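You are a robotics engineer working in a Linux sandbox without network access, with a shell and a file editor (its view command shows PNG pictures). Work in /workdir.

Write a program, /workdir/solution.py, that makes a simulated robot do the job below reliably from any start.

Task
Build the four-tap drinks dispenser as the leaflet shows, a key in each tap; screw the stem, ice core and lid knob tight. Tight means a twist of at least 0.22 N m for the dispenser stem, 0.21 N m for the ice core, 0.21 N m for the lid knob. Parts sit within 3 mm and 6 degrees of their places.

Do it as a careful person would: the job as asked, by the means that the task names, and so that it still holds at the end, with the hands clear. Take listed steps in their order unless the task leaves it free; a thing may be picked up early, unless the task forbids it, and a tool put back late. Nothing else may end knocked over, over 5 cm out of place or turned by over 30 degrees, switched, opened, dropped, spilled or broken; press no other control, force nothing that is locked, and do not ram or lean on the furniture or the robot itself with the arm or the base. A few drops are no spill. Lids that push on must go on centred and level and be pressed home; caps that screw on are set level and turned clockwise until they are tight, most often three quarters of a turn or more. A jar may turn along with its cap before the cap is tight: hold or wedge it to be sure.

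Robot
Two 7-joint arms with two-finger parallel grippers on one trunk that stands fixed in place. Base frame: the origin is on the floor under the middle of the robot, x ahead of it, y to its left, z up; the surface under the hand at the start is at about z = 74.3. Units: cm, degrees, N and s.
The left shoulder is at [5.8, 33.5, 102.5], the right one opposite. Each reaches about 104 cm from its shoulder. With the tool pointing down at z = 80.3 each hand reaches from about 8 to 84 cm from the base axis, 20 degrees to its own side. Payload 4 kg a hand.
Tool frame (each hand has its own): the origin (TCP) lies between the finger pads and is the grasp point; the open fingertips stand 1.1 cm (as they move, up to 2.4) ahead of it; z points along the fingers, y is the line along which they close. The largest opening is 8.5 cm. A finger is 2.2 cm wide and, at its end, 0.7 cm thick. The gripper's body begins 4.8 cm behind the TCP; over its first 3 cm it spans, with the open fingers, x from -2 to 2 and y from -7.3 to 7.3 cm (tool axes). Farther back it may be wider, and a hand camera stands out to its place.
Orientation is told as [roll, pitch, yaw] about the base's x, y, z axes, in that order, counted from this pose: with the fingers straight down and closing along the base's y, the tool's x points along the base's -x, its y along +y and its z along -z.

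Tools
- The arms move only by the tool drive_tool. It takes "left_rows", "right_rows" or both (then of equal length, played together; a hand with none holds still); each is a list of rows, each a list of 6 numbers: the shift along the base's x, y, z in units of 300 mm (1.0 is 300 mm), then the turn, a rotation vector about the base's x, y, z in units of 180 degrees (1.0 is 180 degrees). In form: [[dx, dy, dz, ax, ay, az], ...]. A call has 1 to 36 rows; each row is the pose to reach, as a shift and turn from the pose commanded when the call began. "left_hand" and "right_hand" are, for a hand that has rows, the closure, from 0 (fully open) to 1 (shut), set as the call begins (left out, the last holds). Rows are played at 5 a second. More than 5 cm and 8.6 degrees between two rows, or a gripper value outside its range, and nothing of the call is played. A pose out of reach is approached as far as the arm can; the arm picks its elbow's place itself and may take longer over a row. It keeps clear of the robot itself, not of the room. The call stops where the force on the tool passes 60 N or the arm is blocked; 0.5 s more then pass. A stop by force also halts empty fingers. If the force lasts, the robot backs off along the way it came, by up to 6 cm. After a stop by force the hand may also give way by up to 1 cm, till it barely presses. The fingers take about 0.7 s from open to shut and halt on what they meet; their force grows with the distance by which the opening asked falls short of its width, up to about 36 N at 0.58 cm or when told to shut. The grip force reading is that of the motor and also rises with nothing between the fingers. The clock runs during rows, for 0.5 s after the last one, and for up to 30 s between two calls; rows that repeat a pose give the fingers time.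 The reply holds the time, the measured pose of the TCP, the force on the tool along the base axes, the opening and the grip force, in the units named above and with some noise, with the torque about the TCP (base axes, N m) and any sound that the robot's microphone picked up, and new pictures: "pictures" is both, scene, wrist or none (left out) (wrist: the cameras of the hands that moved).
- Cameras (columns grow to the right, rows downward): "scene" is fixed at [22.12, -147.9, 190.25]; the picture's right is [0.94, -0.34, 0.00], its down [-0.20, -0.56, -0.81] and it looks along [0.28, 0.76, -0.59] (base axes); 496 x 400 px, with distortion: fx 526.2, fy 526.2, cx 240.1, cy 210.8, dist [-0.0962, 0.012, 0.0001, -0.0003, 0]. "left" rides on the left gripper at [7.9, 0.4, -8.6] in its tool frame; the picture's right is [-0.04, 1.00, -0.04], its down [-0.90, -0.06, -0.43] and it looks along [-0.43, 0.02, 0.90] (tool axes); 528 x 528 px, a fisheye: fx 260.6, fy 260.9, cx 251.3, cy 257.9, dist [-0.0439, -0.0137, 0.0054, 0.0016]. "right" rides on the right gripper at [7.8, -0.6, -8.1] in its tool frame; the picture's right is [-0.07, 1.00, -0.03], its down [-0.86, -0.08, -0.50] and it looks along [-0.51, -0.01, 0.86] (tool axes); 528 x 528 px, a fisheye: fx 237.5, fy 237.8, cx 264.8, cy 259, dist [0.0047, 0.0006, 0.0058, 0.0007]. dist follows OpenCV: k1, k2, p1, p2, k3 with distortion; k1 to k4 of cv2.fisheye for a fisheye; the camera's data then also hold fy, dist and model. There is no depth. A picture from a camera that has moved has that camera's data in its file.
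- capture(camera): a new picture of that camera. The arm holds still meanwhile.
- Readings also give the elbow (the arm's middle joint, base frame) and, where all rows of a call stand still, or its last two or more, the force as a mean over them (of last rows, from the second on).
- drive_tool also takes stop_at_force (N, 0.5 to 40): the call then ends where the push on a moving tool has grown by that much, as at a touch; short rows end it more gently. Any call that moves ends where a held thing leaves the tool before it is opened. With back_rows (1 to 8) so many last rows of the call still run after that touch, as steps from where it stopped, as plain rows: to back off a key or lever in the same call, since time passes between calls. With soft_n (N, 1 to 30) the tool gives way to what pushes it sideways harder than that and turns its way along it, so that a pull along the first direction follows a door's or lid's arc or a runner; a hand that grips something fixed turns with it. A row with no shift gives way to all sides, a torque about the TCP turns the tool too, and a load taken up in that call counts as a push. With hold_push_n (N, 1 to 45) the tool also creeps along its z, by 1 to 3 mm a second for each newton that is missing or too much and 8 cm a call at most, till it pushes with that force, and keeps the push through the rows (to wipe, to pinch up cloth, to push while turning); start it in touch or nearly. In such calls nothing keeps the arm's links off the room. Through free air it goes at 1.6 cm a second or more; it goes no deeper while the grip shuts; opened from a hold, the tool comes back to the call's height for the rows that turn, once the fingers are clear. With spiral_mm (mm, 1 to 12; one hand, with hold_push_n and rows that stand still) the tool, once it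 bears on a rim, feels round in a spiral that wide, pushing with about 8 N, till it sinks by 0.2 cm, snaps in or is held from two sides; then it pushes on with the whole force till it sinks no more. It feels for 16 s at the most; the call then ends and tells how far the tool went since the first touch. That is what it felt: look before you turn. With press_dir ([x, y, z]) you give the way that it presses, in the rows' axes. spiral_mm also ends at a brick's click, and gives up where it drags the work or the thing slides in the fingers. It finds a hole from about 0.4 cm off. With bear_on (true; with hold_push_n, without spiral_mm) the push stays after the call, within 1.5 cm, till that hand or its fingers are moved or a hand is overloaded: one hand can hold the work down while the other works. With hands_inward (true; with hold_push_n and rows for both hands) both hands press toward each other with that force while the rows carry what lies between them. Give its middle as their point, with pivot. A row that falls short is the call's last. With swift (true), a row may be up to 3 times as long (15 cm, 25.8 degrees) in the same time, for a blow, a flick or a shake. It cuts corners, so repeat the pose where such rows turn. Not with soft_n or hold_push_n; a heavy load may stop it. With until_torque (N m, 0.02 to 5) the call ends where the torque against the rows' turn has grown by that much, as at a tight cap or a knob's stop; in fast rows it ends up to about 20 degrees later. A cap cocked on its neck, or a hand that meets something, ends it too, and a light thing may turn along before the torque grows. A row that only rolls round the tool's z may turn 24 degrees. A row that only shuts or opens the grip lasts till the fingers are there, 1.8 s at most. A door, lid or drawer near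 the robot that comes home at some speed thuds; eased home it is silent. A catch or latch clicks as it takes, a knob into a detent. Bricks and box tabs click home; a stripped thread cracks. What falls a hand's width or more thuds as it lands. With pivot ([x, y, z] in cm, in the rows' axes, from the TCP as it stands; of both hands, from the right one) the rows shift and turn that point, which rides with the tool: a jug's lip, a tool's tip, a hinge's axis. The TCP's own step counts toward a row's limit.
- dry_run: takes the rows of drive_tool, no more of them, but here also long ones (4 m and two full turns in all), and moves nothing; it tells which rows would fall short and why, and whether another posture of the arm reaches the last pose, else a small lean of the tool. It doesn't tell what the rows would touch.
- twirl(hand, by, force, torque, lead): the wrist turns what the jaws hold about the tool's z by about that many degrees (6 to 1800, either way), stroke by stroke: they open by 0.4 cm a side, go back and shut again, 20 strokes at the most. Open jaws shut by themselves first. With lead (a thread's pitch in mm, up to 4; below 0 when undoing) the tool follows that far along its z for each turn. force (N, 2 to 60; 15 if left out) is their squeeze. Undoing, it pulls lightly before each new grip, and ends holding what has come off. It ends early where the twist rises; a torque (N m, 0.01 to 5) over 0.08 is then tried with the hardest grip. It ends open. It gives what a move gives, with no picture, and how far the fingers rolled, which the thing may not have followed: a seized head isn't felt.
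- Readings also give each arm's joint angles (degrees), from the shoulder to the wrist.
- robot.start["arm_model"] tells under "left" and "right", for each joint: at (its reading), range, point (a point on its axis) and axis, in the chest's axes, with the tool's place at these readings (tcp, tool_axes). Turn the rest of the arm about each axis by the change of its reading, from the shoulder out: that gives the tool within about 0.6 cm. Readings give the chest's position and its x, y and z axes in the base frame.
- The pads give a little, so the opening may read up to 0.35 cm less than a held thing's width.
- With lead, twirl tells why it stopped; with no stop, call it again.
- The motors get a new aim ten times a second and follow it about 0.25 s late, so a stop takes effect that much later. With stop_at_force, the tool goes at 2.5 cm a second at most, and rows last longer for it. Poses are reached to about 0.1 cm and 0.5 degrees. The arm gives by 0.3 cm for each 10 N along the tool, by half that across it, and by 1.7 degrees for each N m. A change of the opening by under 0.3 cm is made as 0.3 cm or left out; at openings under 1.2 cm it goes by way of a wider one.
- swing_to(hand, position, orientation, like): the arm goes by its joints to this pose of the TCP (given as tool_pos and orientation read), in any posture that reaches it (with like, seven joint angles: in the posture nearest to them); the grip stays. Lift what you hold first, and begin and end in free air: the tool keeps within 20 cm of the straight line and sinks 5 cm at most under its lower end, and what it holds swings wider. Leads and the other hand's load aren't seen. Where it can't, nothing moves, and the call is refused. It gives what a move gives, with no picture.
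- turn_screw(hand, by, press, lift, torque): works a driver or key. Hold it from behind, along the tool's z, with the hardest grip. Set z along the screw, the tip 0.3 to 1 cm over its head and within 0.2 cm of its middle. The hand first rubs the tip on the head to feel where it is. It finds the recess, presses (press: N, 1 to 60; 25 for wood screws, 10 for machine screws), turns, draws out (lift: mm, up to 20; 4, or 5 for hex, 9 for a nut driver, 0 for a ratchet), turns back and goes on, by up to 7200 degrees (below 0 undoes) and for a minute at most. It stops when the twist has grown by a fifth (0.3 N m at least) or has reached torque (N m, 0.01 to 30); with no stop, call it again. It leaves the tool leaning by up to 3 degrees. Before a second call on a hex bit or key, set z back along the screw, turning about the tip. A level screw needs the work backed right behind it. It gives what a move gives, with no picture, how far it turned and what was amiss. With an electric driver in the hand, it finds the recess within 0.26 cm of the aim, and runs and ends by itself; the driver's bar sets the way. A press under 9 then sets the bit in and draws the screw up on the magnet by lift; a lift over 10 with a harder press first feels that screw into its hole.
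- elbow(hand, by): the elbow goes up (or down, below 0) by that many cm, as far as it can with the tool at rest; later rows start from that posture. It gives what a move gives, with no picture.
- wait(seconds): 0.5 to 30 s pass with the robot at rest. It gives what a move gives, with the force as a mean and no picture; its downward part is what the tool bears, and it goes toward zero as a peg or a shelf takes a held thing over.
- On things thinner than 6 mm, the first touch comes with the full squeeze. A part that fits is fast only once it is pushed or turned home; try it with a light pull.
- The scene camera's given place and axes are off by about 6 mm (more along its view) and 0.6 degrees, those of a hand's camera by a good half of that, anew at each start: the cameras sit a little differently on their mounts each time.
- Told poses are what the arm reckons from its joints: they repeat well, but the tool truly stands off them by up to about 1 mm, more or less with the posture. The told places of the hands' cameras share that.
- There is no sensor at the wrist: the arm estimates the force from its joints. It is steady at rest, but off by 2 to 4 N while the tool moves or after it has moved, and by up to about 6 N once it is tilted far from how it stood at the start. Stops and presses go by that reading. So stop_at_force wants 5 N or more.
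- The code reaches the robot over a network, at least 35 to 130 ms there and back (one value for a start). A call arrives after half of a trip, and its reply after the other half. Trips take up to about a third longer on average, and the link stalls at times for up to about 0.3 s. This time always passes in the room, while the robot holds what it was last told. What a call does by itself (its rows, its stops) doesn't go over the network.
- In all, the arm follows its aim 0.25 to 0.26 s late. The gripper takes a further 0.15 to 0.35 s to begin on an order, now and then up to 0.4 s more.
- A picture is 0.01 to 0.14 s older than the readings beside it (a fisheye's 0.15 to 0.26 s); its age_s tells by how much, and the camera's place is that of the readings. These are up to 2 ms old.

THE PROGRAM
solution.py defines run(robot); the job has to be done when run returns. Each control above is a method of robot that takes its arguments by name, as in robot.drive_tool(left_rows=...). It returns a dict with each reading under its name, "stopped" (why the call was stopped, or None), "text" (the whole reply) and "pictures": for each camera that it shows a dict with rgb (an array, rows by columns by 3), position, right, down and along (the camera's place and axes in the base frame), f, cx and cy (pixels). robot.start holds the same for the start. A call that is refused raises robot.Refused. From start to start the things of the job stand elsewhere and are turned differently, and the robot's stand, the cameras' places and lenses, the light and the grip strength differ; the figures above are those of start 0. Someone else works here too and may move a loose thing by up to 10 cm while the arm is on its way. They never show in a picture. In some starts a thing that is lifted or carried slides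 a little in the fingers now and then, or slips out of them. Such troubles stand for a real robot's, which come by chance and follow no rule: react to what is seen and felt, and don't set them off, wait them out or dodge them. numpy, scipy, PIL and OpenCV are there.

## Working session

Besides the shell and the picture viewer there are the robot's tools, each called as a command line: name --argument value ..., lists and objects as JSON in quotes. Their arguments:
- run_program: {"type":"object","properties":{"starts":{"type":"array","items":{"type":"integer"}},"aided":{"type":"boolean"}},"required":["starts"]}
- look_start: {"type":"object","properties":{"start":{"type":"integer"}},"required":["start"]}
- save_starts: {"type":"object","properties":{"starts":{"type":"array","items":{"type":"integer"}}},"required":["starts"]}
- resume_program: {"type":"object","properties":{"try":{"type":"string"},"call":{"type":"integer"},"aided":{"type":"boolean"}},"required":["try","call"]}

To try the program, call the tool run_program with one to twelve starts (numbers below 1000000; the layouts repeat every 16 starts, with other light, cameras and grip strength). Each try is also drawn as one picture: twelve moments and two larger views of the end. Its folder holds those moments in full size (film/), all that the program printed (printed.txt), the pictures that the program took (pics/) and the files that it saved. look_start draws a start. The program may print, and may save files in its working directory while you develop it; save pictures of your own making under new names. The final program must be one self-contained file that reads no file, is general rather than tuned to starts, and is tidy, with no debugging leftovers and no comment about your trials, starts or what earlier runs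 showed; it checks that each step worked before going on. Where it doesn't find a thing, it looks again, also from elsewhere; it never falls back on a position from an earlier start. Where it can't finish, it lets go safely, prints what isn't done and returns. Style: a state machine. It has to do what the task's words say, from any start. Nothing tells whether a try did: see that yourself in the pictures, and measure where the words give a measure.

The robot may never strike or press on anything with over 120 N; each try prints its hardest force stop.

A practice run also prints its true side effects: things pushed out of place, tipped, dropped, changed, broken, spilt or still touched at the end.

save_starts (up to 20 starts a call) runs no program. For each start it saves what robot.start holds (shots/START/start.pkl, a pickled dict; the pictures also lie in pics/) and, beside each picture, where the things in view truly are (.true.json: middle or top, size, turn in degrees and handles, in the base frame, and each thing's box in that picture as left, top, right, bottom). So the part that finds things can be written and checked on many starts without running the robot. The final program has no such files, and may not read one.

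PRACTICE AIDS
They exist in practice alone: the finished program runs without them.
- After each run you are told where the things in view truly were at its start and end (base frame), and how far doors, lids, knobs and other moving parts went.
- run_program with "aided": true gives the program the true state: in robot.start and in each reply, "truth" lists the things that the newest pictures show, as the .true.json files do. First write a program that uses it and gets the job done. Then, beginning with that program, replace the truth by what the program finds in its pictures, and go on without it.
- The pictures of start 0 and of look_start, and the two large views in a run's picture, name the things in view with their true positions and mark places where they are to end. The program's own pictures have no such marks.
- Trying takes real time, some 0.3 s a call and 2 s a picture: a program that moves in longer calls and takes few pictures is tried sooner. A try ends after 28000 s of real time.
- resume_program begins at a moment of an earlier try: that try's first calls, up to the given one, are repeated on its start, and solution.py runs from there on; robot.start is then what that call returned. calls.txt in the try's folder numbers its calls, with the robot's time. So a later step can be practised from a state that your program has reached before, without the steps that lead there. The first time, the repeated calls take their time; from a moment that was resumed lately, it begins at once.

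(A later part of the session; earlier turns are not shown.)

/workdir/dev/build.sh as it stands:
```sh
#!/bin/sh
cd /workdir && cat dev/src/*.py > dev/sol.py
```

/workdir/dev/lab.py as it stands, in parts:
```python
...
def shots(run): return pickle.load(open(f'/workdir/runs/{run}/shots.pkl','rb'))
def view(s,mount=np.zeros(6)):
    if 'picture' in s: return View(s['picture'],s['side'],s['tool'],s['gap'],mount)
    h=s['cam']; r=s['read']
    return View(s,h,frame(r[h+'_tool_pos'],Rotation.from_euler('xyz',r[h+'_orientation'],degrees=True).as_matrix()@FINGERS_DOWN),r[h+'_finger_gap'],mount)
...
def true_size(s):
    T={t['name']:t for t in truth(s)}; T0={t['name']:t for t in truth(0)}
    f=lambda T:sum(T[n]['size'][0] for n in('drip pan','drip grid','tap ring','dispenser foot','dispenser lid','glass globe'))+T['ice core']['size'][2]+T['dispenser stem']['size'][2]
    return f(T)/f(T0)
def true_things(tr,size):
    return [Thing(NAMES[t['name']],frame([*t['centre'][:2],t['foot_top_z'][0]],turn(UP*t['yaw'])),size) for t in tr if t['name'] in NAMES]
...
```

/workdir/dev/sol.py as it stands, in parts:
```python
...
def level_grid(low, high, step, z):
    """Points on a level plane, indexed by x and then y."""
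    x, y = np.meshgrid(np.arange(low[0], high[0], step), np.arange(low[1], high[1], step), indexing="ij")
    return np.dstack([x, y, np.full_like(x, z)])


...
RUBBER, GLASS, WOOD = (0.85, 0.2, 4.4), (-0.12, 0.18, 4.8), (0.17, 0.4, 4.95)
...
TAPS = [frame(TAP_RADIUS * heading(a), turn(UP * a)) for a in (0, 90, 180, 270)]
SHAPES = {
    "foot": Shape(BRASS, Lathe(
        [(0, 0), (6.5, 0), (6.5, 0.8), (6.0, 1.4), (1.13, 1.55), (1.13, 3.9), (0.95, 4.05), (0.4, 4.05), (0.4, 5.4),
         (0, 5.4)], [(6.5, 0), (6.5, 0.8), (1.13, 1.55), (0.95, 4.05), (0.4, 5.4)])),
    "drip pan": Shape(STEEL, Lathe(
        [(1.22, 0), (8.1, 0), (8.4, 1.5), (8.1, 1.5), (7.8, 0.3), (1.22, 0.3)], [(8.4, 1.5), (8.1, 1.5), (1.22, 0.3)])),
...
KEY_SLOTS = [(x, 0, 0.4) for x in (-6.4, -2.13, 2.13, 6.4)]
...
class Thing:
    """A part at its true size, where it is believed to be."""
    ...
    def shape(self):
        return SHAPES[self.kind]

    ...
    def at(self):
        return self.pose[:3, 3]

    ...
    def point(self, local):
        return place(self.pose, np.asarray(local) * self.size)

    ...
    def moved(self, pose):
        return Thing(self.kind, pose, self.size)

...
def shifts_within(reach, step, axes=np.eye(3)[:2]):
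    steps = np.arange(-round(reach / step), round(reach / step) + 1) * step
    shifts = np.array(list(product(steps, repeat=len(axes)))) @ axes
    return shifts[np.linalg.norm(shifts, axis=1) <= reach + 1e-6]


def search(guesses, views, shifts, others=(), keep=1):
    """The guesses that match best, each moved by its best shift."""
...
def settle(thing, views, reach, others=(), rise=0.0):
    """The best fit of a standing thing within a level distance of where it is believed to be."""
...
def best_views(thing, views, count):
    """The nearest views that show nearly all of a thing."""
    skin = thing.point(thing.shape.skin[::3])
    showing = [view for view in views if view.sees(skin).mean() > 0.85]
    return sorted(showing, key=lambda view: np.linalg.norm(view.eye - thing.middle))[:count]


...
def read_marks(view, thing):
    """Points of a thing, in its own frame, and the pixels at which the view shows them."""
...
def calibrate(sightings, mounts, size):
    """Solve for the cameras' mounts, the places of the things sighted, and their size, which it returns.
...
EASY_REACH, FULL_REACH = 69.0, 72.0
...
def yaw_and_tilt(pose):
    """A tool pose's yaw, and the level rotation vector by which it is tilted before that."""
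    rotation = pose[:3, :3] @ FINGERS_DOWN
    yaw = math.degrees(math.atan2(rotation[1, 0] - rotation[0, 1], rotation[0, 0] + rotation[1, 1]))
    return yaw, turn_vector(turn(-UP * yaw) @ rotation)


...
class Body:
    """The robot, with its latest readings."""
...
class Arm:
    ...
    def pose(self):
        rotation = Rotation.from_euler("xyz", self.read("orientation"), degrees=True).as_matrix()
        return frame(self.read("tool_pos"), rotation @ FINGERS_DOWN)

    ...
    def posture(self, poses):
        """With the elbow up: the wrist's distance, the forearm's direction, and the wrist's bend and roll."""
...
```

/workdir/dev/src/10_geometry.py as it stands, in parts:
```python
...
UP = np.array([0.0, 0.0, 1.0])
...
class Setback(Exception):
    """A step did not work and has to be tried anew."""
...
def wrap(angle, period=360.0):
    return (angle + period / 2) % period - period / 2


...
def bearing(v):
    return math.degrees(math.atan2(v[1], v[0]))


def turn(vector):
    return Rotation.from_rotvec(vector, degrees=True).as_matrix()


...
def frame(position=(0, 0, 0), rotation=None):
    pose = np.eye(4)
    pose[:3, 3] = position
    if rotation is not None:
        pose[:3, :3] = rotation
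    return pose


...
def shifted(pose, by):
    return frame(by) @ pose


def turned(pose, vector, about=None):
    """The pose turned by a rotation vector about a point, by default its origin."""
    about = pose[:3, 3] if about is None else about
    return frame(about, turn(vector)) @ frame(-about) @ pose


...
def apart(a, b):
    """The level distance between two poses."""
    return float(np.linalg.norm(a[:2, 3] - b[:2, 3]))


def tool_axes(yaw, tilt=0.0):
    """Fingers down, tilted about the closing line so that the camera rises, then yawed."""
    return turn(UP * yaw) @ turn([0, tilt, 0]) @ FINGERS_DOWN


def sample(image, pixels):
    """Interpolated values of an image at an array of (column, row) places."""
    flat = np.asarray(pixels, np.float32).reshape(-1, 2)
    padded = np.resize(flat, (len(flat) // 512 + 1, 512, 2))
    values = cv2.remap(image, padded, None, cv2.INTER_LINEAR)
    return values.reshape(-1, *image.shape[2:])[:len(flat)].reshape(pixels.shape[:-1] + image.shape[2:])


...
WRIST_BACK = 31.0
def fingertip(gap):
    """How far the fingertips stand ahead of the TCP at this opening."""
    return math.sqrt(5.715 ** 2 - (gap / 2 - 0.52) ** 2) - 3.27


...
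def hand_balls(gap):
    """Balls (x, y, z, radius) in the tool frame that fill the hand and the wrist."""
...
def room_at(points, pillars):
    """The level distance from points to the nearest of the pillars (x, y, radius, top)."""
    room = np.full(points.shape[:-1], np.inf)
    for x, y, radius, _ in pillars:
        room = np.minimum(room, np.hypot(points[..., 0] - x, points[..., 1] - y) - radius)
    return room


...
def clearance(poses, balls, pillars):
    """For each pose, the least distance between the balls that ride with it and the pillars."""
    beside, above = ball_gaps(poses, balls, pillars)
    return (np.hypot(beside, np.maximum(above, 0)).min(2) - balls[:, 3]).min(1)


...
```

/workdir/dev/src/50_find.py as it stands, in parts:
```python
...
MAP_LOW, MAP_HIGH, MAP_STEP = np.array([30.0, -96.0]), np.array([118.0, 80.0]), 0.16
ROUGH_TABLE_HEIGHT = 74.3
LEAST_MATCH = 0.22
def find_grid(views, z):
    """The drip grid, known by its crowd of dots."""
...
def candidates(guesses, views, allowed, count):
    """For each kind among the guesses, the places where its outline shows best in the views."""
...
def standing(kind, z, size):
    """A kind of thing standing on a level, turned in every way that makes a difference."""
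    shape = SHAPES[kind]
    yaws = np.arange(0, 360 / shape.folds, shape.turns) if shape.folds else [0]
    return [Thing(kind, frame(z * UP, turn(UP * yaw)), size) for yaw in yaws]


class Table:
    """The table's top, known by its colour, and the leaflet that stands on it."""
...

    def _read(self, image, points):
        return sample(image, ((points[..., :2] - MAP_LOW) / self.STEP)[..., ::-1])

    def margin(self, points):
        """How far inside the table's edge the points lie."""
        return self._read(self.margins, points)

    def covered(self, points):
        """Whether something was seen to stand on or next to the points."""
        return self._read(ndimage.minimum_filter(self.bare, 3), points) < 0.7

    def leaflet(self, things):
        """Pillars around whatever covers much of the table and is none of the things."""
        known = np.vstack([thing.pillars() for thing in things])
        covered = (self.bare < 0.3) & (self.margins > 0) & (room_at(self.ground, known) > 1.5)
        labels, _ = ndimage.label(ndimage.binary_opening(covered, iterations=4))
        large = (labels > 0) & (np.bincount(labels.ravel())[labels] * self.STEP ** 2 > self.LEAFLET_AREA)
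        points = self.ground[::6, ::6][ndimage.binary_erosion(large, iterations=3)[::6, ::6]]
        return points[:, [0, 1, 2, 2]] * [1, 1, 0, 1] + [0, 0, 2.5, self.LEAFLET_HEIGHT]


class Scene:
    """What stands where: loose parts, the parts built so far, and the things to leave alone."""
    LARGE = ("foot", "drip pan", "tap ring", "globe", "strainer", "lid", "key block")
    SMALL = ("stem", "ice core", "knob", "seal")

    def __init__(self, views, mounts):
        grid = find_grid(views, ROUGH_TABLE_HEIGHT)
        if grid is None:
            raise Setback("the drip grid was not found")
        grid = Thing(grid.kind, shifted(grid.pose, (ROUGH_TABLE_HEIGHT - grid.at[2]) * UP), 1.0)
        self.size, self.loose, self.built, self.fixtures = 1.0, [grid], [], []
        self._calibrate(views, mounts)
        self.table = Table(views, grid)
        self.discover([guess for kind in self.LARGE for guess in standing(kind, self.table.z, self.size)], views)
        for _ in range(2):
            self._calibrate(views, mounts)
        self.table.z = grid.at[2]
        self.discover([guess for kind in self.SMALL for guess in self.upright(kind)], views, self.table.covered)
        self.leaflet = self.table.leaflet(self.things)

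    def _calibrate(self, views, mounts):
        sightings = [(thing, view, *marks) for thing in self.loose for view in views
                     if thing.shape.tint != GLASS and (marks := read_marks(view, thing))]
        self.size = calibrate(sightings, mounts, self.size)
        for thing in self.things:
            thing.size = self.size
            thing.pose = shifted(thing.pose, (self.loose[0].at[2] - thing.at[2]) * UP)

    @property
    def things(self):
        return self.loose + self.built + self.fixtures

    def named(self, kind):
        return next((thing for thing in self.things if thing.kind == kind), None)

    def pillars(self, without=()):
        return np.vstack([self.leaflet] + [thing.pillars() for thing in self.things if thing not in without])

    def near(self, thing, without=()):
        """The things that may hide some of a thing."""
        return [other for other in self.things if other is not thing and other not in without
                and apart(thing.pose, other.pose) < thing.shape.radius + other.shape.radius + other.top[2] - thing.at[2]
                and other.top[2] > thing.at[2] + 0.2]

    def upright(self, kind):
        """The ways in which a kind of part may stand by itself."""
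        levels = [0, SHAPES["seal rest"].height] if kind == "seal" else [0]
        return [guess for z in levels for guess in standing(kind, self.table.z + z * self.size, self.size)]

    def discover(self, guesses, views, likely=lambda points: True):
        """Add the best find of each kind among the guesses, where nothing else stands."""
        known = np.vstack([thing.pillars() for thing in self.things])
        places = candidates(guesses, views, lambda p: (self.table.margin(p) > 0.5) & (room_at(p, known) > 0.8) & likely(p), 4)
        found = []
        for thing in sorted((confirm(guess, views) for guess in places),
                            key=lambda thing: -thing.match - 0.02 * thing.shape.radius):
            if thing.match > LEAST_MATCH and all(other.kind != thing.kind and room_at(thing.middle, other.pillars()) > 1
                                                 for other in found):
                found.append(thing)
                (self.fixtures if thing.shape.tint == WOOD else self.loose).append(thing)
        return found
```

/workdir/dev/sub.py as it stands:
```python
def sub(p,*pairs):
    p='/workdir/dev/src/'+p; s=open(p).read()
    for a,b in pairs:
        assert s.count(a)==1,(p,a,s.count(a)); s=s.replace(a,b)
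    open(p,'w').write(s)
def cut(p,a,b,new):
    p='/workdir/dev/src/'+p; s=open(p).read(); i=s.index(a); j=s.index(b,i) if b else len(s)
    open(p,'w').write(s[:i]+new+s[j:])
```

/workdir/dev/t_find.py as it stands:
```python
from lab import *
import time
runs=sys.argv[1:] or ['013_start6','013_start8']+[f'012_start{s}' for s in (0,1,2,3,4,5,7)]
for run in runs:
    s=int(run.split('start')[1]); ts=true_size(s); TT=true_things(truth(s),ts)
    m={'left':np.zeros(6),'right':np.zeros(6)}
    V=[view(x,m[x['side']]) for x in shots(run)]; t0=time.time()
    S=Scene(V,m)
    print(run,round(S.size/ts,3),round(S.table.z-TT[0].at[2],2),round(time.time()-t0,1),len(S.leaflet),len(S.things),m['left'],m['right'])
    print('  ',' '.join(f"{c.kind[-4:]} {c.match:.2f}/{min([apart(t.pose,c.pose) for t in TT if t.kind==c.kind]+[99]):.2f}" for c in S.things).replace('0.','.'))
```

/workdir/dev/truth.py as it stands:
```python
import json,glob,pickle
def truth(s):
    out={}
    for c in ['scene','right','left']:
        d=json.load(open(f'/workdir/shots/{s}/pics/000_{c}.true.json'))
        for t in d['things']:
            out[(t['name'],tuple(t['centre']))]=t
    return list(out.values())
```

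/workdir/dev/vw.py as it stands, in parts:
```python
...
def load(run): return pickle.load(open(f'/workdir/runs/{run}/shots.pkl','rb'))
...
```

View /workdir/pics/m.png

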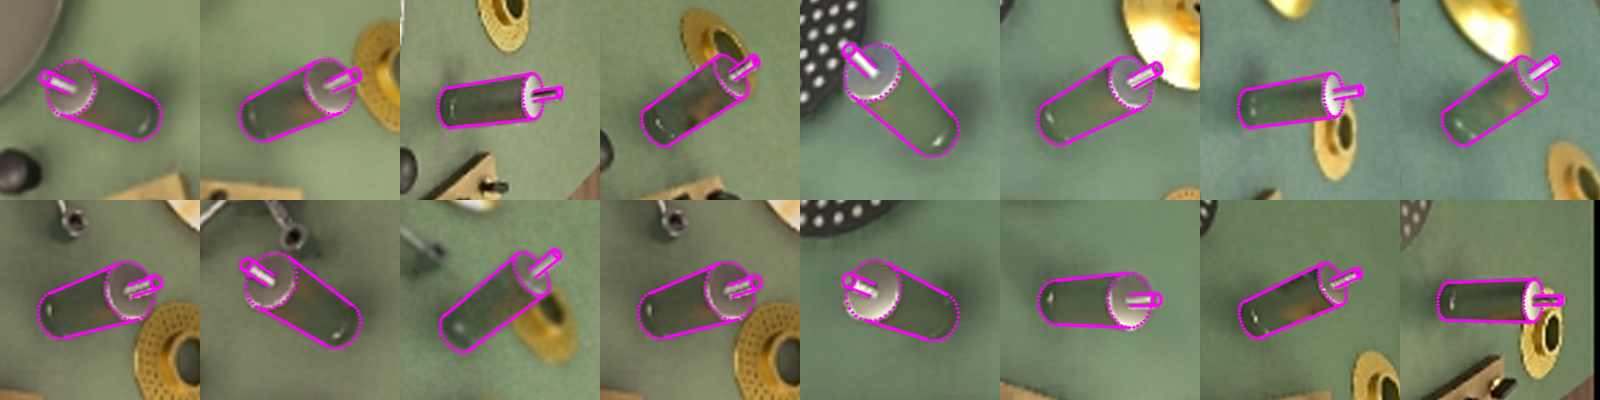

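```bash
cd /workdir/dev && python - <<'E'
from sub import *
cut('50_find.py','    def covered(self','    def leaflet(self','')
cut('50_find.py','    def _read(self','    def leaflet(self','''    def margin(self, points):
        """How far inside the table's edge the points lie."""
        return sample(self.margins, ((points[..., :2] - MAP_LOW) / self.STEP)[..., ::-1])

''')
cut('50_find.py','class Scene',None,'''class Scene:
    """What stands where: loose parts, the parts built so far, and the things to leave alone."""
    LARGE = ("foot", "drip pan", "tap ring", "globe", "strainer", "lid", "key block")
    SMALL = ("stem", "ice core", "knob", "seal")

    def __init__(self, views, mounts):
        grid = find_grid(views, ROUGH_TABLE_HEIGHT)
        if grid is None:
            raise Setback("the drip grid was not found")
        grid = Thing(grid.kind, shifted(grid.pose, (ROUGH_TABLE_HEIGHT - grid.at[2]) * UP), 1.0)
        self.size, self.loose, self.built, self.fixtures = 1.0, [grid], [], []
        self._calibrate(views, mounts)
        self.table, self.leaflet = Table(views, grid), np.zeros((0, 4))
        self.discover([guess for kind in self.LARGE for guess in self.upright(kind)], views, 3)
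        self.leaflet = self.table.leaflet(self.things)
        for _ in range(2):
            self._calibrate(views, mounts)
        self.table.z = grid.at[2]
        self.discover([guess for kind in self.SMALL for guess in self.upright(kind)], views, 8)
        self.find_keys(views)

    def _calibrate(self, views, mounts):
        sightings = [(thing, view, *marks) for thing in self.loose for view in views
                     if thing.shape.tint != GLASS and (marks := read_marks(view, thing))]
        self.size = calibrate(sightings, mounts, self.size)
        for thing in self.things:
            thing.size = self.size
            thing.pose = shifted(thing.pose, (self.loose[0].at[2] - thing.at[2]) * UP)

    @property
    def things(self):
        return self.built + self.loose + self.fixtures

    def named(self, kind):
        return next((thing for thing in self.things if thing.kind == kind), None)

    def pillars(self, without=()):
        return np.vstack([self.leaflet] + [thing.pillars() for thing in self.things if thing not in without])

    def near(self, thing, without=()):
        """The things that may hide some of a thing."""
        return [other for other in self.things
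                if other is not thing and other not in without and other.top[2] > thing.at[2] + 0.2
                and apart(thing.pose, other.pose) < thing.shape.radius + other.shape.radius + other.top[2] - thing.at[2]]

    def upright(self, kind):
        """The ways in which a kind of part may stand by itself."""
        levels = [0, SHAPES["seal rest"].height] if kind == "seal" else [0]
        return [guess for z in levels for guess in standing(kind, self.table.z + z * self.size, self.size)]

    def discover(self, guesses, views, tries):
        """Add the best find of each kind among the guesses, where nothing else stands."""
        known, found = self.pillars(), []
        places = candidates(guesses, views, lambda p: (self.table.margin(p) > 1) & (room_at(p, known) > 0.8), tries)
        for thing in sorted((confirm(guess, views) for guess in places),
                            key=lambda thing: -thing.match - 0.02 * thing.shape.radius):
            if thing.match > LEAST_MATCH and all(other.kind != thing.kind and room_at(thing.middle, other.pillars()) > 1
                                                 for other in found):
                found.append(thing)
                (self.fixtures if thing.shape.tint == WOOD else self.loose).append(thing)
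                if thing.kind == "seal" and thing.at[2] > self.table.z + 0.5:
                    self.fixtures.append(Thing("seal rest", frame([*thing.at[:2], self.table.z]), self.size))

    def find_keys(self, views):
        """Add the keys that stand in the key block."""
        block = self.named("key block")
        if block is None or not best_views(block, views, 1):
            return
        block.pose = settle(block, best_views(block, views, 4), 0.8).pose
        for slot in KEY_SLOTS:
            guesses = [key.moved(shifted(key.pose, block.point(slot))) for key in standing("key", 0, self.size)]
            showing = best_views(guesses[0], views, 4)
            key = settle(search(guesses, showing, shifts_within(0.3, 0.1), [block])[0], showing, 0.1, [block])
            if key.match > LEAST_MATCH:
                self.loose.append(key)


''')
E
cat > src/70_plan.py <<'E'
# ---------------------------------------------------------------- the leaflet

@dataclass(frozen=True)
class Part:
    """How a kind of part is held and where it goes. Heights are at the nominal size."""
    kind: str
    seat: float          # its bottom over the table once it is in place
    entry: float         # its bottom over the table where it can first catch on the way down
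    support: str         # the part whose stud, boss or socket takes it
    width: float         # what the fingers close on
    tips: float          # how far over its bottom the fingertips stay
    tilt: float = 45.0   # how far the hand may be tilted as it sets the part in
    rim: float = 0.0     # the radius at which it is pinched by its wall
    twist: float = 0.0   # N m to which it is screwed
    soft: bool = False


LEAFLET = [
    Part("foot", 0.0, 0.0, "", 2.26, 1.75),
    Part("drip pan", 1.55, 5.4, "foot", 0.48, 0.45, rim=8.15),
    Part("drip grid", 1.85, 5.4, "foot", 3.6, 1.3),
    Part("stem", 4.07, 5.4, "foot", 3.39, 5.0, tilt=0, twist=0.22),
    Part("tap ring", 9.6, 13.75, "stem", 4.82, 1.8),
    *[Part("key", 11.5, 13.2, "tap ring", 0.75, 2.15, tilt=30)] * 4,
    Part("seal", 13.2, 15.55, "stem", 4.52, 0.03, tilt=20, soft=True),
    Part("globe", 13.7, 15.55, "stem", 0.69, 5.6, tilt=50, rim=4.6),
    Part("ice core", 14.2, 15.55, "stem", 3.03, 5.6, tilt=0, twist=0.21),
    Part("strainer", 14.2, 23.45, "ice core", 4.11, 0.45, tilt=0),
    Part("lid", 21.2, 26.1, "ice core", 2.64, 2.55),
    Part("knob", 24.9, 26.1, "ice core", 3.0, 1.0, tilt=0, twist=0.21),
]
PARTS = {part.kind: part for part in LEAFLET}


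# ---------------------------------------------------------------- planning

TILTS = (0, 10, 20, 30, 38, 45, 50)
OPENING = 1.8
UNWORKABLE = 1000.0


@dataclass
class Transfer:
    """One arm's carrying of one part, to its seat or to a spot on the table."""
    arm: Arm
    thing: Thing
    grip: np.ndarray     # the tool's pose in the part's frame
    goal: np.ndarray     # the part's pose when it is set down
    to_seat: bool
    cost: float


def grips(part, size, most_tilt):
    """The tool's poses on an upright part, in its frame, leaving out turns about its axis."""
    for tilt, side in product(TILTS, (1, -1) if part.rim else (0,)):
        if tilt <= most_tilt:
            across = 0.55 * min(tilt / 25, 1)
            touch = [0, side * part.rim * size, part.tips * size + (1.1 - across) * math.sin(math.radians(tilt))]
            grip = frame(touch, tool_axes(0, tilt)) @ frame([across, 0, -fingertip(part.width * size)])
            yield turned(grip, UP * 45, np.zeros(3)) if part.kind == "tap ring" else grip


def twists(kind, free=False):
    """The turns about a part's axis that leave it as it was; with free, any turn."""
    folds = SHAPES[kind].folds
    return np.array([frame(rotation=turn(UP * yaw)) for yaw in np.arange(0, 360, 360 / folds if folds and not free else 15)])


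def excess(value, start, scale):
    """A cost that is 0 up to start, and 1 at a distance of scale beyond it."""
    return np.maximum((value - start) / scale, 0) ** 2


def strain(arm, poses, lift, balls, pillars):
    """What it costs the arm to stand at each of the poses and to rise from there."""
    cost = np.zeros(len(poses))
    for rise in (lift, 0):
        reach, forearm, bend, roll = arm.posture(frame(rise * UP) @ poses)
        cost += excess(reach, 66, 4) + excess(reach, 42, -6) + excess(bend, 35, -15) + excess(bend, 95, 12)
        cost += 0.3 * (roll / 100) ** 2 + excess(np.abs(roll), 115, 20)
        cost += UNWORKABLE * ((reach > FULL_REACH) | (bend < 12) | (bend > 110) | (np.abs(roll) > 150))
    for n in np.nonzero(cost < UNWORKABLE)[0]:
        limb = [np.r_[-WRIST_BACK * UP - k * forearm[n] @ poses[n, :3, :3], 5.0] for k in (7, 14, 21)]
        room = clearance(poses[n:n + 1], np.vstack([balls, limb]), pillars)[0]
        cost[n] += excess(room, 1.6, -0.7) + UNWORKABLE * (room < 0.2)
    return cost


class Planner:
    """Chooses the building site, and for each part an arm, a grip and, if need be, a stop on the way."""

    def __init__(self, scene, arms):
        self.scene, self.arms = scene, arms

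    def seat(self, kind):
        """Where the next part of this kind belongs."""
        scene = self.scene
        if kind == "key":
            ring = scene.named("tap ring")
            taps = [frame(ring.point(tap[:3, 3]), ring.pose[:3, :3] @ tap[:3, :3] @ turn(UP * 90)) for tap in TAPS]
            base = next(tap for tap in taps if all(apart(tap, thing.pose) > 2 for thing in scene.built))
        else:
            base = frame(scene.named(PARTS[kind].support).at)
        return shifted(base, (scene.table.z + PARTS[kind].seat * scene.size - base[2, 3]) * UP)

    def transfer(self, thing, goal, to_seat, without=()):
        """The cheapest way to carry a thing to a goal in one go. Without a goal, only to lift it."""
        scene, part = self.scene, PARTS[thing.kind]
        balls = hand_balls(round(part.width * scene.size + OPENING, 1))
        around = scene.pillars([thing, *without])
        beside = scene.pillars([thing, *without, *scene.built]) if to_seat else around
        lift = max(other.top[2] for other in scene.built) + 1 - goal[2, 3] if to_seat else 5.0
        picks, drops, options = twists(thing.kind), twists(thing.kind, free=thing.kind != "key"), []
        for arm, grip in product(self.arms, grips(part, scene.size, part.tilt if to_seat else TILTS[-1])):
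            start = thing.pose @ picks @ grip
            cost = strain(arm, start, 5.0, balls, around)[:, None] + (1 + grip[2, 2]) * 3
            if goal is not None and cost.min() < UNWORKABLE:
                end = goal @ drops @ grip
                cost = cost + strain(arm, end, lift, balls, beside)
                cost += np.abs(arm.posture(start)[3][:, None] - arm.posture(end)[3]) / 150
            i, j = np.unravel_index(cost.argmin(), cost.shape)
            options.append(Transfer(arm, thing, picks[i] @ grip, None if goal is None else goal @ drops[j] @ picks[i].T,
                                    to_seat, cost[i, j]))
        return min(options, key=lambda option: option.cost)

    def overreach(self, arm, kind, points, height, tilt):
        """Roughly, the wrist's distance beyond easy reach with a part's bottom at a height over the points."""
        part = PARTS[kind]
        sine, cosine = math.sin(math.radians(tilt)), math.cos(math.radians(tilt))
        length = WRIST_BACK + fingertip(part.width)
        level = np.linalg.norm(points[..., :2] - arm.shoulder[:2], axis=-1) - length * sine * (0.7 if SHAPES[kind].folds else 1)
        rise = self.scene.table.z + (height + part.tips) * self.scene.size + length * cosine - arm.shoulder[2]
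        return np.hypot(level, rise) - EASY_REACH

    def site(self):
        """The spot to build on: within reach for every step, and with few parts to clear out of the way."""
        scene, foot = self.scene, self.scene.named("foot")
        spots = np.vstack([foot.at, level_grid((42, -62), (76, 62), 1.0, scene.table.z).reshape(-1, 3)])
        cost = 0.01 * np.linalg.norm(spots - foot.at, axis=1) + 0.5 * (np.arange(len(spots)) > 0)
        cost += excess(scene.table.margin(spots), 9.5, -2) ** 2 + excess(room_at(spots, scene.leaflet), 16, -2)
        for thing in scene.fixtures + [thing for thing in scene.loose if thing is not foot]:
            room = room_at(spots, thing.pillars()) / scene.size
            if thing.kind in ("key block", "seal rest", "key"):
                cost += excess(room, {"key block": 10.2, "seal rest": 8.8, "key": 13.5}[thing.kind], -1.3) ** 2
            else:
                cost += np.minimum(excess(room, self.room_needed(thing) + 2, -2), 1.2)
        top = 0
        for part in dict.fromkeys(LEAFLET):
            thing, ways = scene.named(part.kind), []
            for arm in self.arms:
                relay = thing is not None and self.overreach(arm, part.kind, thing.at, 5, part.tilt) > 1.5
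                ways.append(excess(self.overreach(arm, part.kind, spots, top + 1, part.tilt), -1, 3) ** 2
                            + relay * (UNWORKABLE if part.kind == "key" else 1.2))
            cost += np.min(ways, axis=0)
            top = max(top, part.seat + SHAPES[part.kind].height)
        return spots[cost.argmin()]

    @staticmethod
    def room_needed(thing):
        """How far from the dispenser's axis a waiting part has to keep."""
        return {"drip pan": 7.7, "drip grid": 9.4, "stem": 9.6, "seal": 9.6}.get(thing.kind, 10.4)

    def set_aside(self, thing, site, onward=None):
        """Carry a thing to a free spot; with onward, to one from which it can then be taken to that seat."""
        scene, part = self.scene, PARTS[thing.kind]
        spots = level_grid((42, -70), (86, 70), 1.5, scene.table.z).reshape(-1, 3)
        radius, distance = thing.shape.radius * scene.size, np.linalg.norm(spots - thing.at, axis=1)
        arm = min(self.arms, key=lambda arm: np.linalg.norm(site - arm.shoulder))
        cost = 0.03 * distance + excess(distance, 6, -2) + excess(scene.table.margin(spots), radius + 5, -2)
        cost += excess(room_at(spots, scene.pillars([thing])), max(radius + 3, 8), -2.5) ** 2
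        cost += excess(np.linalg.norm(spots - site, axis=1), 15 + radius, -2)
        cost += excess(self.overreach(arm, part.kind, spots, 5, part.tilt / 2), -3, 3)
        cost += UNWORKABLE * ((room_at(spots, scene.pillars([thing])) < radius + 1) | (scene.table.margin(spots) < radius + 1))
        options = []
        while cost.min() < UNWORKABLE and len(options) < 25 and not any(total < 5 + len(options) for total, _ in options):
            spot = spots[cost.argmin()]
            move = self.transfer(thing, frame(spot), False)
            total = move.cost + cost.min()
            if onward is not None and total < UNWORKABLE:
                total += self.transfer(thing.moved(move.goal), onward, True, [thing]).cost
            options.append((total, move))
            cost[np.linalg.norm(spots - spot, axis=1) < 6] = UNWORKABLE
        total, move = min(options, key=lambda option: option[0], default=(UNWORKABLE, None))
        return move if total < UNWORKABLE else None

    def unblock(self, thing, site):
        """Carry off the neighbour that keeps the hand from a thing."""
        neighbours = [other for other in self.scene.loose
                      if other is not thing and other.kind != "key" and apart(other.pose, thing.pose) < 20]
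        for other in sorted(neighbours, key=lambda other: apart(other.pose, thing.pose)):
            if self.transfer(thing, None, False, [other]).cost < UNWORKABLE and (move := self.set_aside(other, site)):
                return move
        return None

    def found(self, foot, site):
        """The next move that brings the foot to the site."""
        for thing in sorted(self.scene.loose, key=lambda thing: -thing.top[2]):
            if thing.kind not in ("foot", "key") and room_at(site, thing.pillars()) < self.room_needed(thing) * thing.size:
                return self.set_aside(thing, site) or self.unblock(thing, site)
        move = self.transfer(foot, frame(site), False)
        return move if move.cost < UNWORKABLE else self.unblock(foot, site)

    def advance(self, things, site):
        """The next move that brings one of some like things nearer to its seat."""
        seat = self.seat(things[0].kind)
        move = min((self.transfer(thing, seat, True) for thing in things), key=lambda move: move.cost)
        if move.cost < UNWORKABLE:
            return move
        relay = None if move.thing.kind == "key" else self.set_aside(move.thing, site, seat)
        return relay or self.unblock(move.thing, site)


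E
./build.sh; cat > t_plan.py <<'E'
from lab import *
import time
class FakeRobot:
    start=pickle.load(open('/workdir/shots/0/start.pkl','rb'))
def simulate(S,label):
    arms=Body(FakeRobot).arms; P=Planner(S,arms); t0=time.time(); site=P.site(); out=[]
    for part in LEAFLET:
        for tries in range(6):
            things=[t for t in S.loose if t.kind==part.kind]
            m=P.found(things[0],site) if part.kind=='foot' else P.advance(things,site)
            if m is None: out.append('FAIL '+part.kind); print(label,site,' '.join(out)); return
            tl=round(float(np.linalg.norm(yaw_and_tilt(m.grip)[1])))
            out.append(f"{'' if m.to_seat else '>'}{m.thing.kind[-4:].strip()}:{m.arm.side[0].upper()}{tl or ''}/{m.cost:.0f}"); m.thing.pose=m.goal
            if m.to_seat or m.thing.kind=='foot': S.loose.remove(m.thing); S.built.append(m.thing); break
    print(label,site[:2],round(time.time()-t0),' '.join(out))
if __name__=='__main__':
  for run in sys.argv[1:] or ['013_start6','013_start8']+[f'012_start{s}' for s in (0,1,2,3,4,5,7)]:
    s=int(run.split('start')[1]); ts=true_size(s%16); TT=true_things(truth(s%16),ts)
    m={'left':np.zeros(6),'right':np.zeros(6)}
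    V=[view(x,m[x['side']]) for x in shots(run)]
    S=Scene(V,m)
    print(len(S.things),[(round(k.match,2),round(wrap(bearing(k.pose[:3,0])-bearing(min(TT,key=lambda t:apart(t.pose,k.pose)).pose[:3,0]),180))) for k in S.loose if k.kind=='key'])
    simulate(S,run)
E
python t_plan.py
```

```text
17 [(0.63, 3), (0.61, 2), (0.62, 1), (0.59, -3)]
013_start6 [ 66.17 -27.93] 0 >foot:R/0 pan:R30/1 grid:R/0 stem:R/0 ring:R30/1 key:R30/4 key:R/2 key:R/2 key:R10/2 seal:R10/3 lobe:L45/1 core:R/1 iner:R/0 lid:R10/0 knob:R/1
17 [(0.58, -3), (0.6, -3), (0.67, -2), (0.62, 3)]
013_start8 [ 65. -38.] 0 >iner:R10/0 >foot:R10/0 pan:L45/2 grid:R30/1 >stem:L/0 stem:R/0 ring:R38/1 key:R10/1 key:R10/2 key:R10/1 key:R10/3 seal:R10/3 lobe:L50/3 core:R/0 iner:R/0 lid:R38/1 knob:R/0
17 [(0.52, 5), (0.66, 1), (0.66, -3), (0.62, -1)]
012_start0 [ 57. -62.] 1 >foot:R10/0 pan:R10/0 grid:R30/1 stem:R/0 >ring:L/0 ring:R20/0 key:R20/2 key:R/1 key:R/2 key:R/1 seal:R10/3 >lobe:L30/1 lobe:R30/1 core:R/0 iner:R/0 lid:R20/0 knob:R/0
16 [(0.61, 6), (0.64, 8), (0.64, -3), (0.63, 0)]Traceback (most recent call last):
  File "/workdir/dev/t_plan.py", line 23, in <module>
    simulate(S,run)
    ~~~~~~~~^^^^^^^
  File "/workdir/dev/t_plan.py", line 10, in simulate
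    m=P.found(things[0],site) if part.kind=='foot' else P.advance(things,site)
                                                        ~~~~~~~~~^^^^^^^^^^^^^
  File "/workdir/dev/sol.py", line 1239, in advance
    seat = self.seat(things[0].kind)
                     ~~~~~~^^^
IndexError: list index out of range
```

```bash
cd /workdir/dev && wc -l src/*; python t_find.py 012_start{1,2,3,4,5,7} | grep -v start | cut -c1-260
```

```text
  166 src/10_geometry.py
   92 src/20_camera.py
  171 src/30_shapes.py
  153 src/40_fit.py
  106 src/45_calibrate.py
  213 src/50_find.py
  133 src/60_arms.py
  212 src/70_plan.py
 1246 total
   grid .00/.31  pan .72/.35 lid .67/.38 ring .61/.19 foot .61/.36 iner .59/.33 lobe .35/.38 seal .64/.20 knob .63/.40 stem .51/.26 key .61/.47 key .64/.41 key .64/.39 key .63/.34 lock .63/.32 rest .00/99.00
   grid .00/.42  pan .69/.46 ring .60/.31 foot .60/.45 lid .57/.41 iner .52/.38 lobe .51/.43 knob .65/.34 seal .60/.42 core .48/.35 stem .44/.31 key .56/.43 key .57/.32 key .56/.23 key .53/.42 lock .61/99.00 rest .00/99.00
   grid .00/.47  pan .75/.42 ring .61/.32 foot .61/.44 lid .64/.46 iner .57/.43 lobe .50/.64 knob .63/.39 seal .61/.41 stem .50/.37 core .43/.41 key .51/.52 key .65/.39 key .62/.43 key .54/.34 lock .64/.50 rest .00/99.00
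   grid .00/.32  pan .58/.37 foot .60/.41 ring .55/.38 lid .60/.38 iner .50/.32 lobe .32/.79 seal .63/.22 knob .64/.32 core .52/.27 stem .44/.29 key .51/.30 key .56/.34 key .58/.34 key .55/.30 lock .57/99.00 rest .00/99.00
   grid .00/.38  pan .77/.33 foot .66/.31 ring .63/.37 lid .68/.29 iner .61/.27 lobe .39/.52 seal .71/.39 knob .68/.33 core .57/.31 stem .55/.29 key .53/.32 key .63/.34 key .58/.32 key .59/.31 lock .62/.33 rest .00/99.00
   grid .00/.42  pan .65/.53 lid .63/.46 ring .56/.44 foot .58/.48 iner .49/.43 lobe .36/1.06 seal .70/.43 knob .64/.38 stem .51/.36 core .28/.36 key .56/.40 key .60/.44 key .63/.41 key .64/.38 lock .62/.39 rest .00/99.00
```

```bash
cd /workdir/dev && cat > t_x.py <<'E'
from lab import *
for run in [f'012_start{s}' for s in (1,7)]+['013_start6','013_start8']:
    s=int(run.split('start')[1]); ts=true_size(s); TT=true_things(truth(s),ts)
    m={'left':np.zeros(6),'right':np.zeros(6)}
    V=[view(x,m[x['side']]) for x in shots(run)]
    S=Scene(V,m); S.loose=[t for t in S.loose if t.kind not in S.SMALL+('key',)]; known=S.pillars()
    for k in('ice core','stem'):
      t=[t for t in TT if t.kind==k][0]
      C=candidates(S.upright(k),V,lambda p:(S.table.margin(p)>1)&(room_at(p,known)>.8),12)
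      print(run,k,[(np.round(x.at-t.at)[:2].astype(int).tolist(),round(float(confirm(x,V).match),2)) for x in C])
E
python t_x.py
```

```text
012_start1 ice core [([21, -13], -0.04), ([-6, 14], 0.08), ([-4, 46], 0.22), ([0, 15], -0.01), ([1, 13], 0.06), ([25, 16], 0.03), ([-9, 60], -0.01), ([2, -12], 0.0), ([2, -9], 0.03), ([1, 17], 0.02), ([1, 11], 0.03), ([-1, 14], 0.02)]
012_start1 stem [([25, -59], 0.04), ([0, 0], 0.51), ([-2, -33], -0.15), ([4, -33], -0.14), ([5, -30], -0.09), ([6, -58], -0.16), ([6, -56], -0.15), ([27, -36], -0.12), ([6, -29], -0.14), ([1, -31], -0.14), ([26, -49], -0.13), ([4, -35], -0.09)]
012_start7 ice core [([-3, 46], 0.21), ([-2, 14], 0.07), ([-4, 52], 0.07), ([30, -24], 0.04), ([-6, 66], 0.04), ([0, 0], 0.28), ([-1, 51], 0.07), ([12, -2], -0.02), ([27, -15], -0.01), ([-1, 30], 0.01), ([-8, 62], 0.09), ([26, 6], -0.01)]
012_start7 stem [([0, 0], 0.51), ([31, -60], -0.15), ([-2, 5], -0.11), ([29, -38], -0.07), ([2, -33], -0.14), ([9, -38], -0.2), ([29, -41], -0.09), ([30, -47], -0.06), ([-3, 19], -0.17), ([14, -50], -0.11), ([-5, 16], -0.12), ([2, -18], -0.18)]
013_start6 ice core [([0, 0], 0.52), ([6, -11], 0.02), ([7, 45], 0.18), ([11, 11], 0.04), ([6, -8], 0.08), ([1, 2], 0.13), ([6, -13], 0.01), ([36, 83], -0.17), ([26, -3], 0.04), ([8, 10], 0.02), ([5, -5], 0.05), ([14, 9], -0.01)]
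013_start6 stem [([-8, -45], 0.26), ([0, 0], 0.48), ([-1, -56], 0.01), ([0, -55], -0.04), ([-6, -41], 0.03), ([6, -36], -0.13), ([-4, -30], -0.12), ([-2, -3], -0.06), ([-20, -46], -0.14), ([2, -35], -0.1), ([-10, -42], -0.06), ([-5, -46], -0.07)]
013_start8 ice core [([0, 0], 0.46), ([-10, 46], 0.31), ([13, 16], -0.01), ([16, 16], 0.01), ([27, 1], -0.05), ([-5, 11], 0.12), ([23, 22], -0.02), ([21, 23], -0.06), ([11, 0], -0.0), ([10, 15], -0.02), ([7, 3], 0.06), ([31, -8], -0.01)]
013_start8 stem [([0, 0], 0.46), ([10, -46], 0.18), ([38, -44], -0.13), ([33, -25], -0.14), ([23, -30], -0.11), ([6, -35], -0.06), ([24, -54], -0.15), ([20, -45], -0.12), ([42, -55], -0.11), ([32, -23], -0.14), ([20, -53], -0.12), ([11, -47], 0.06)]
```

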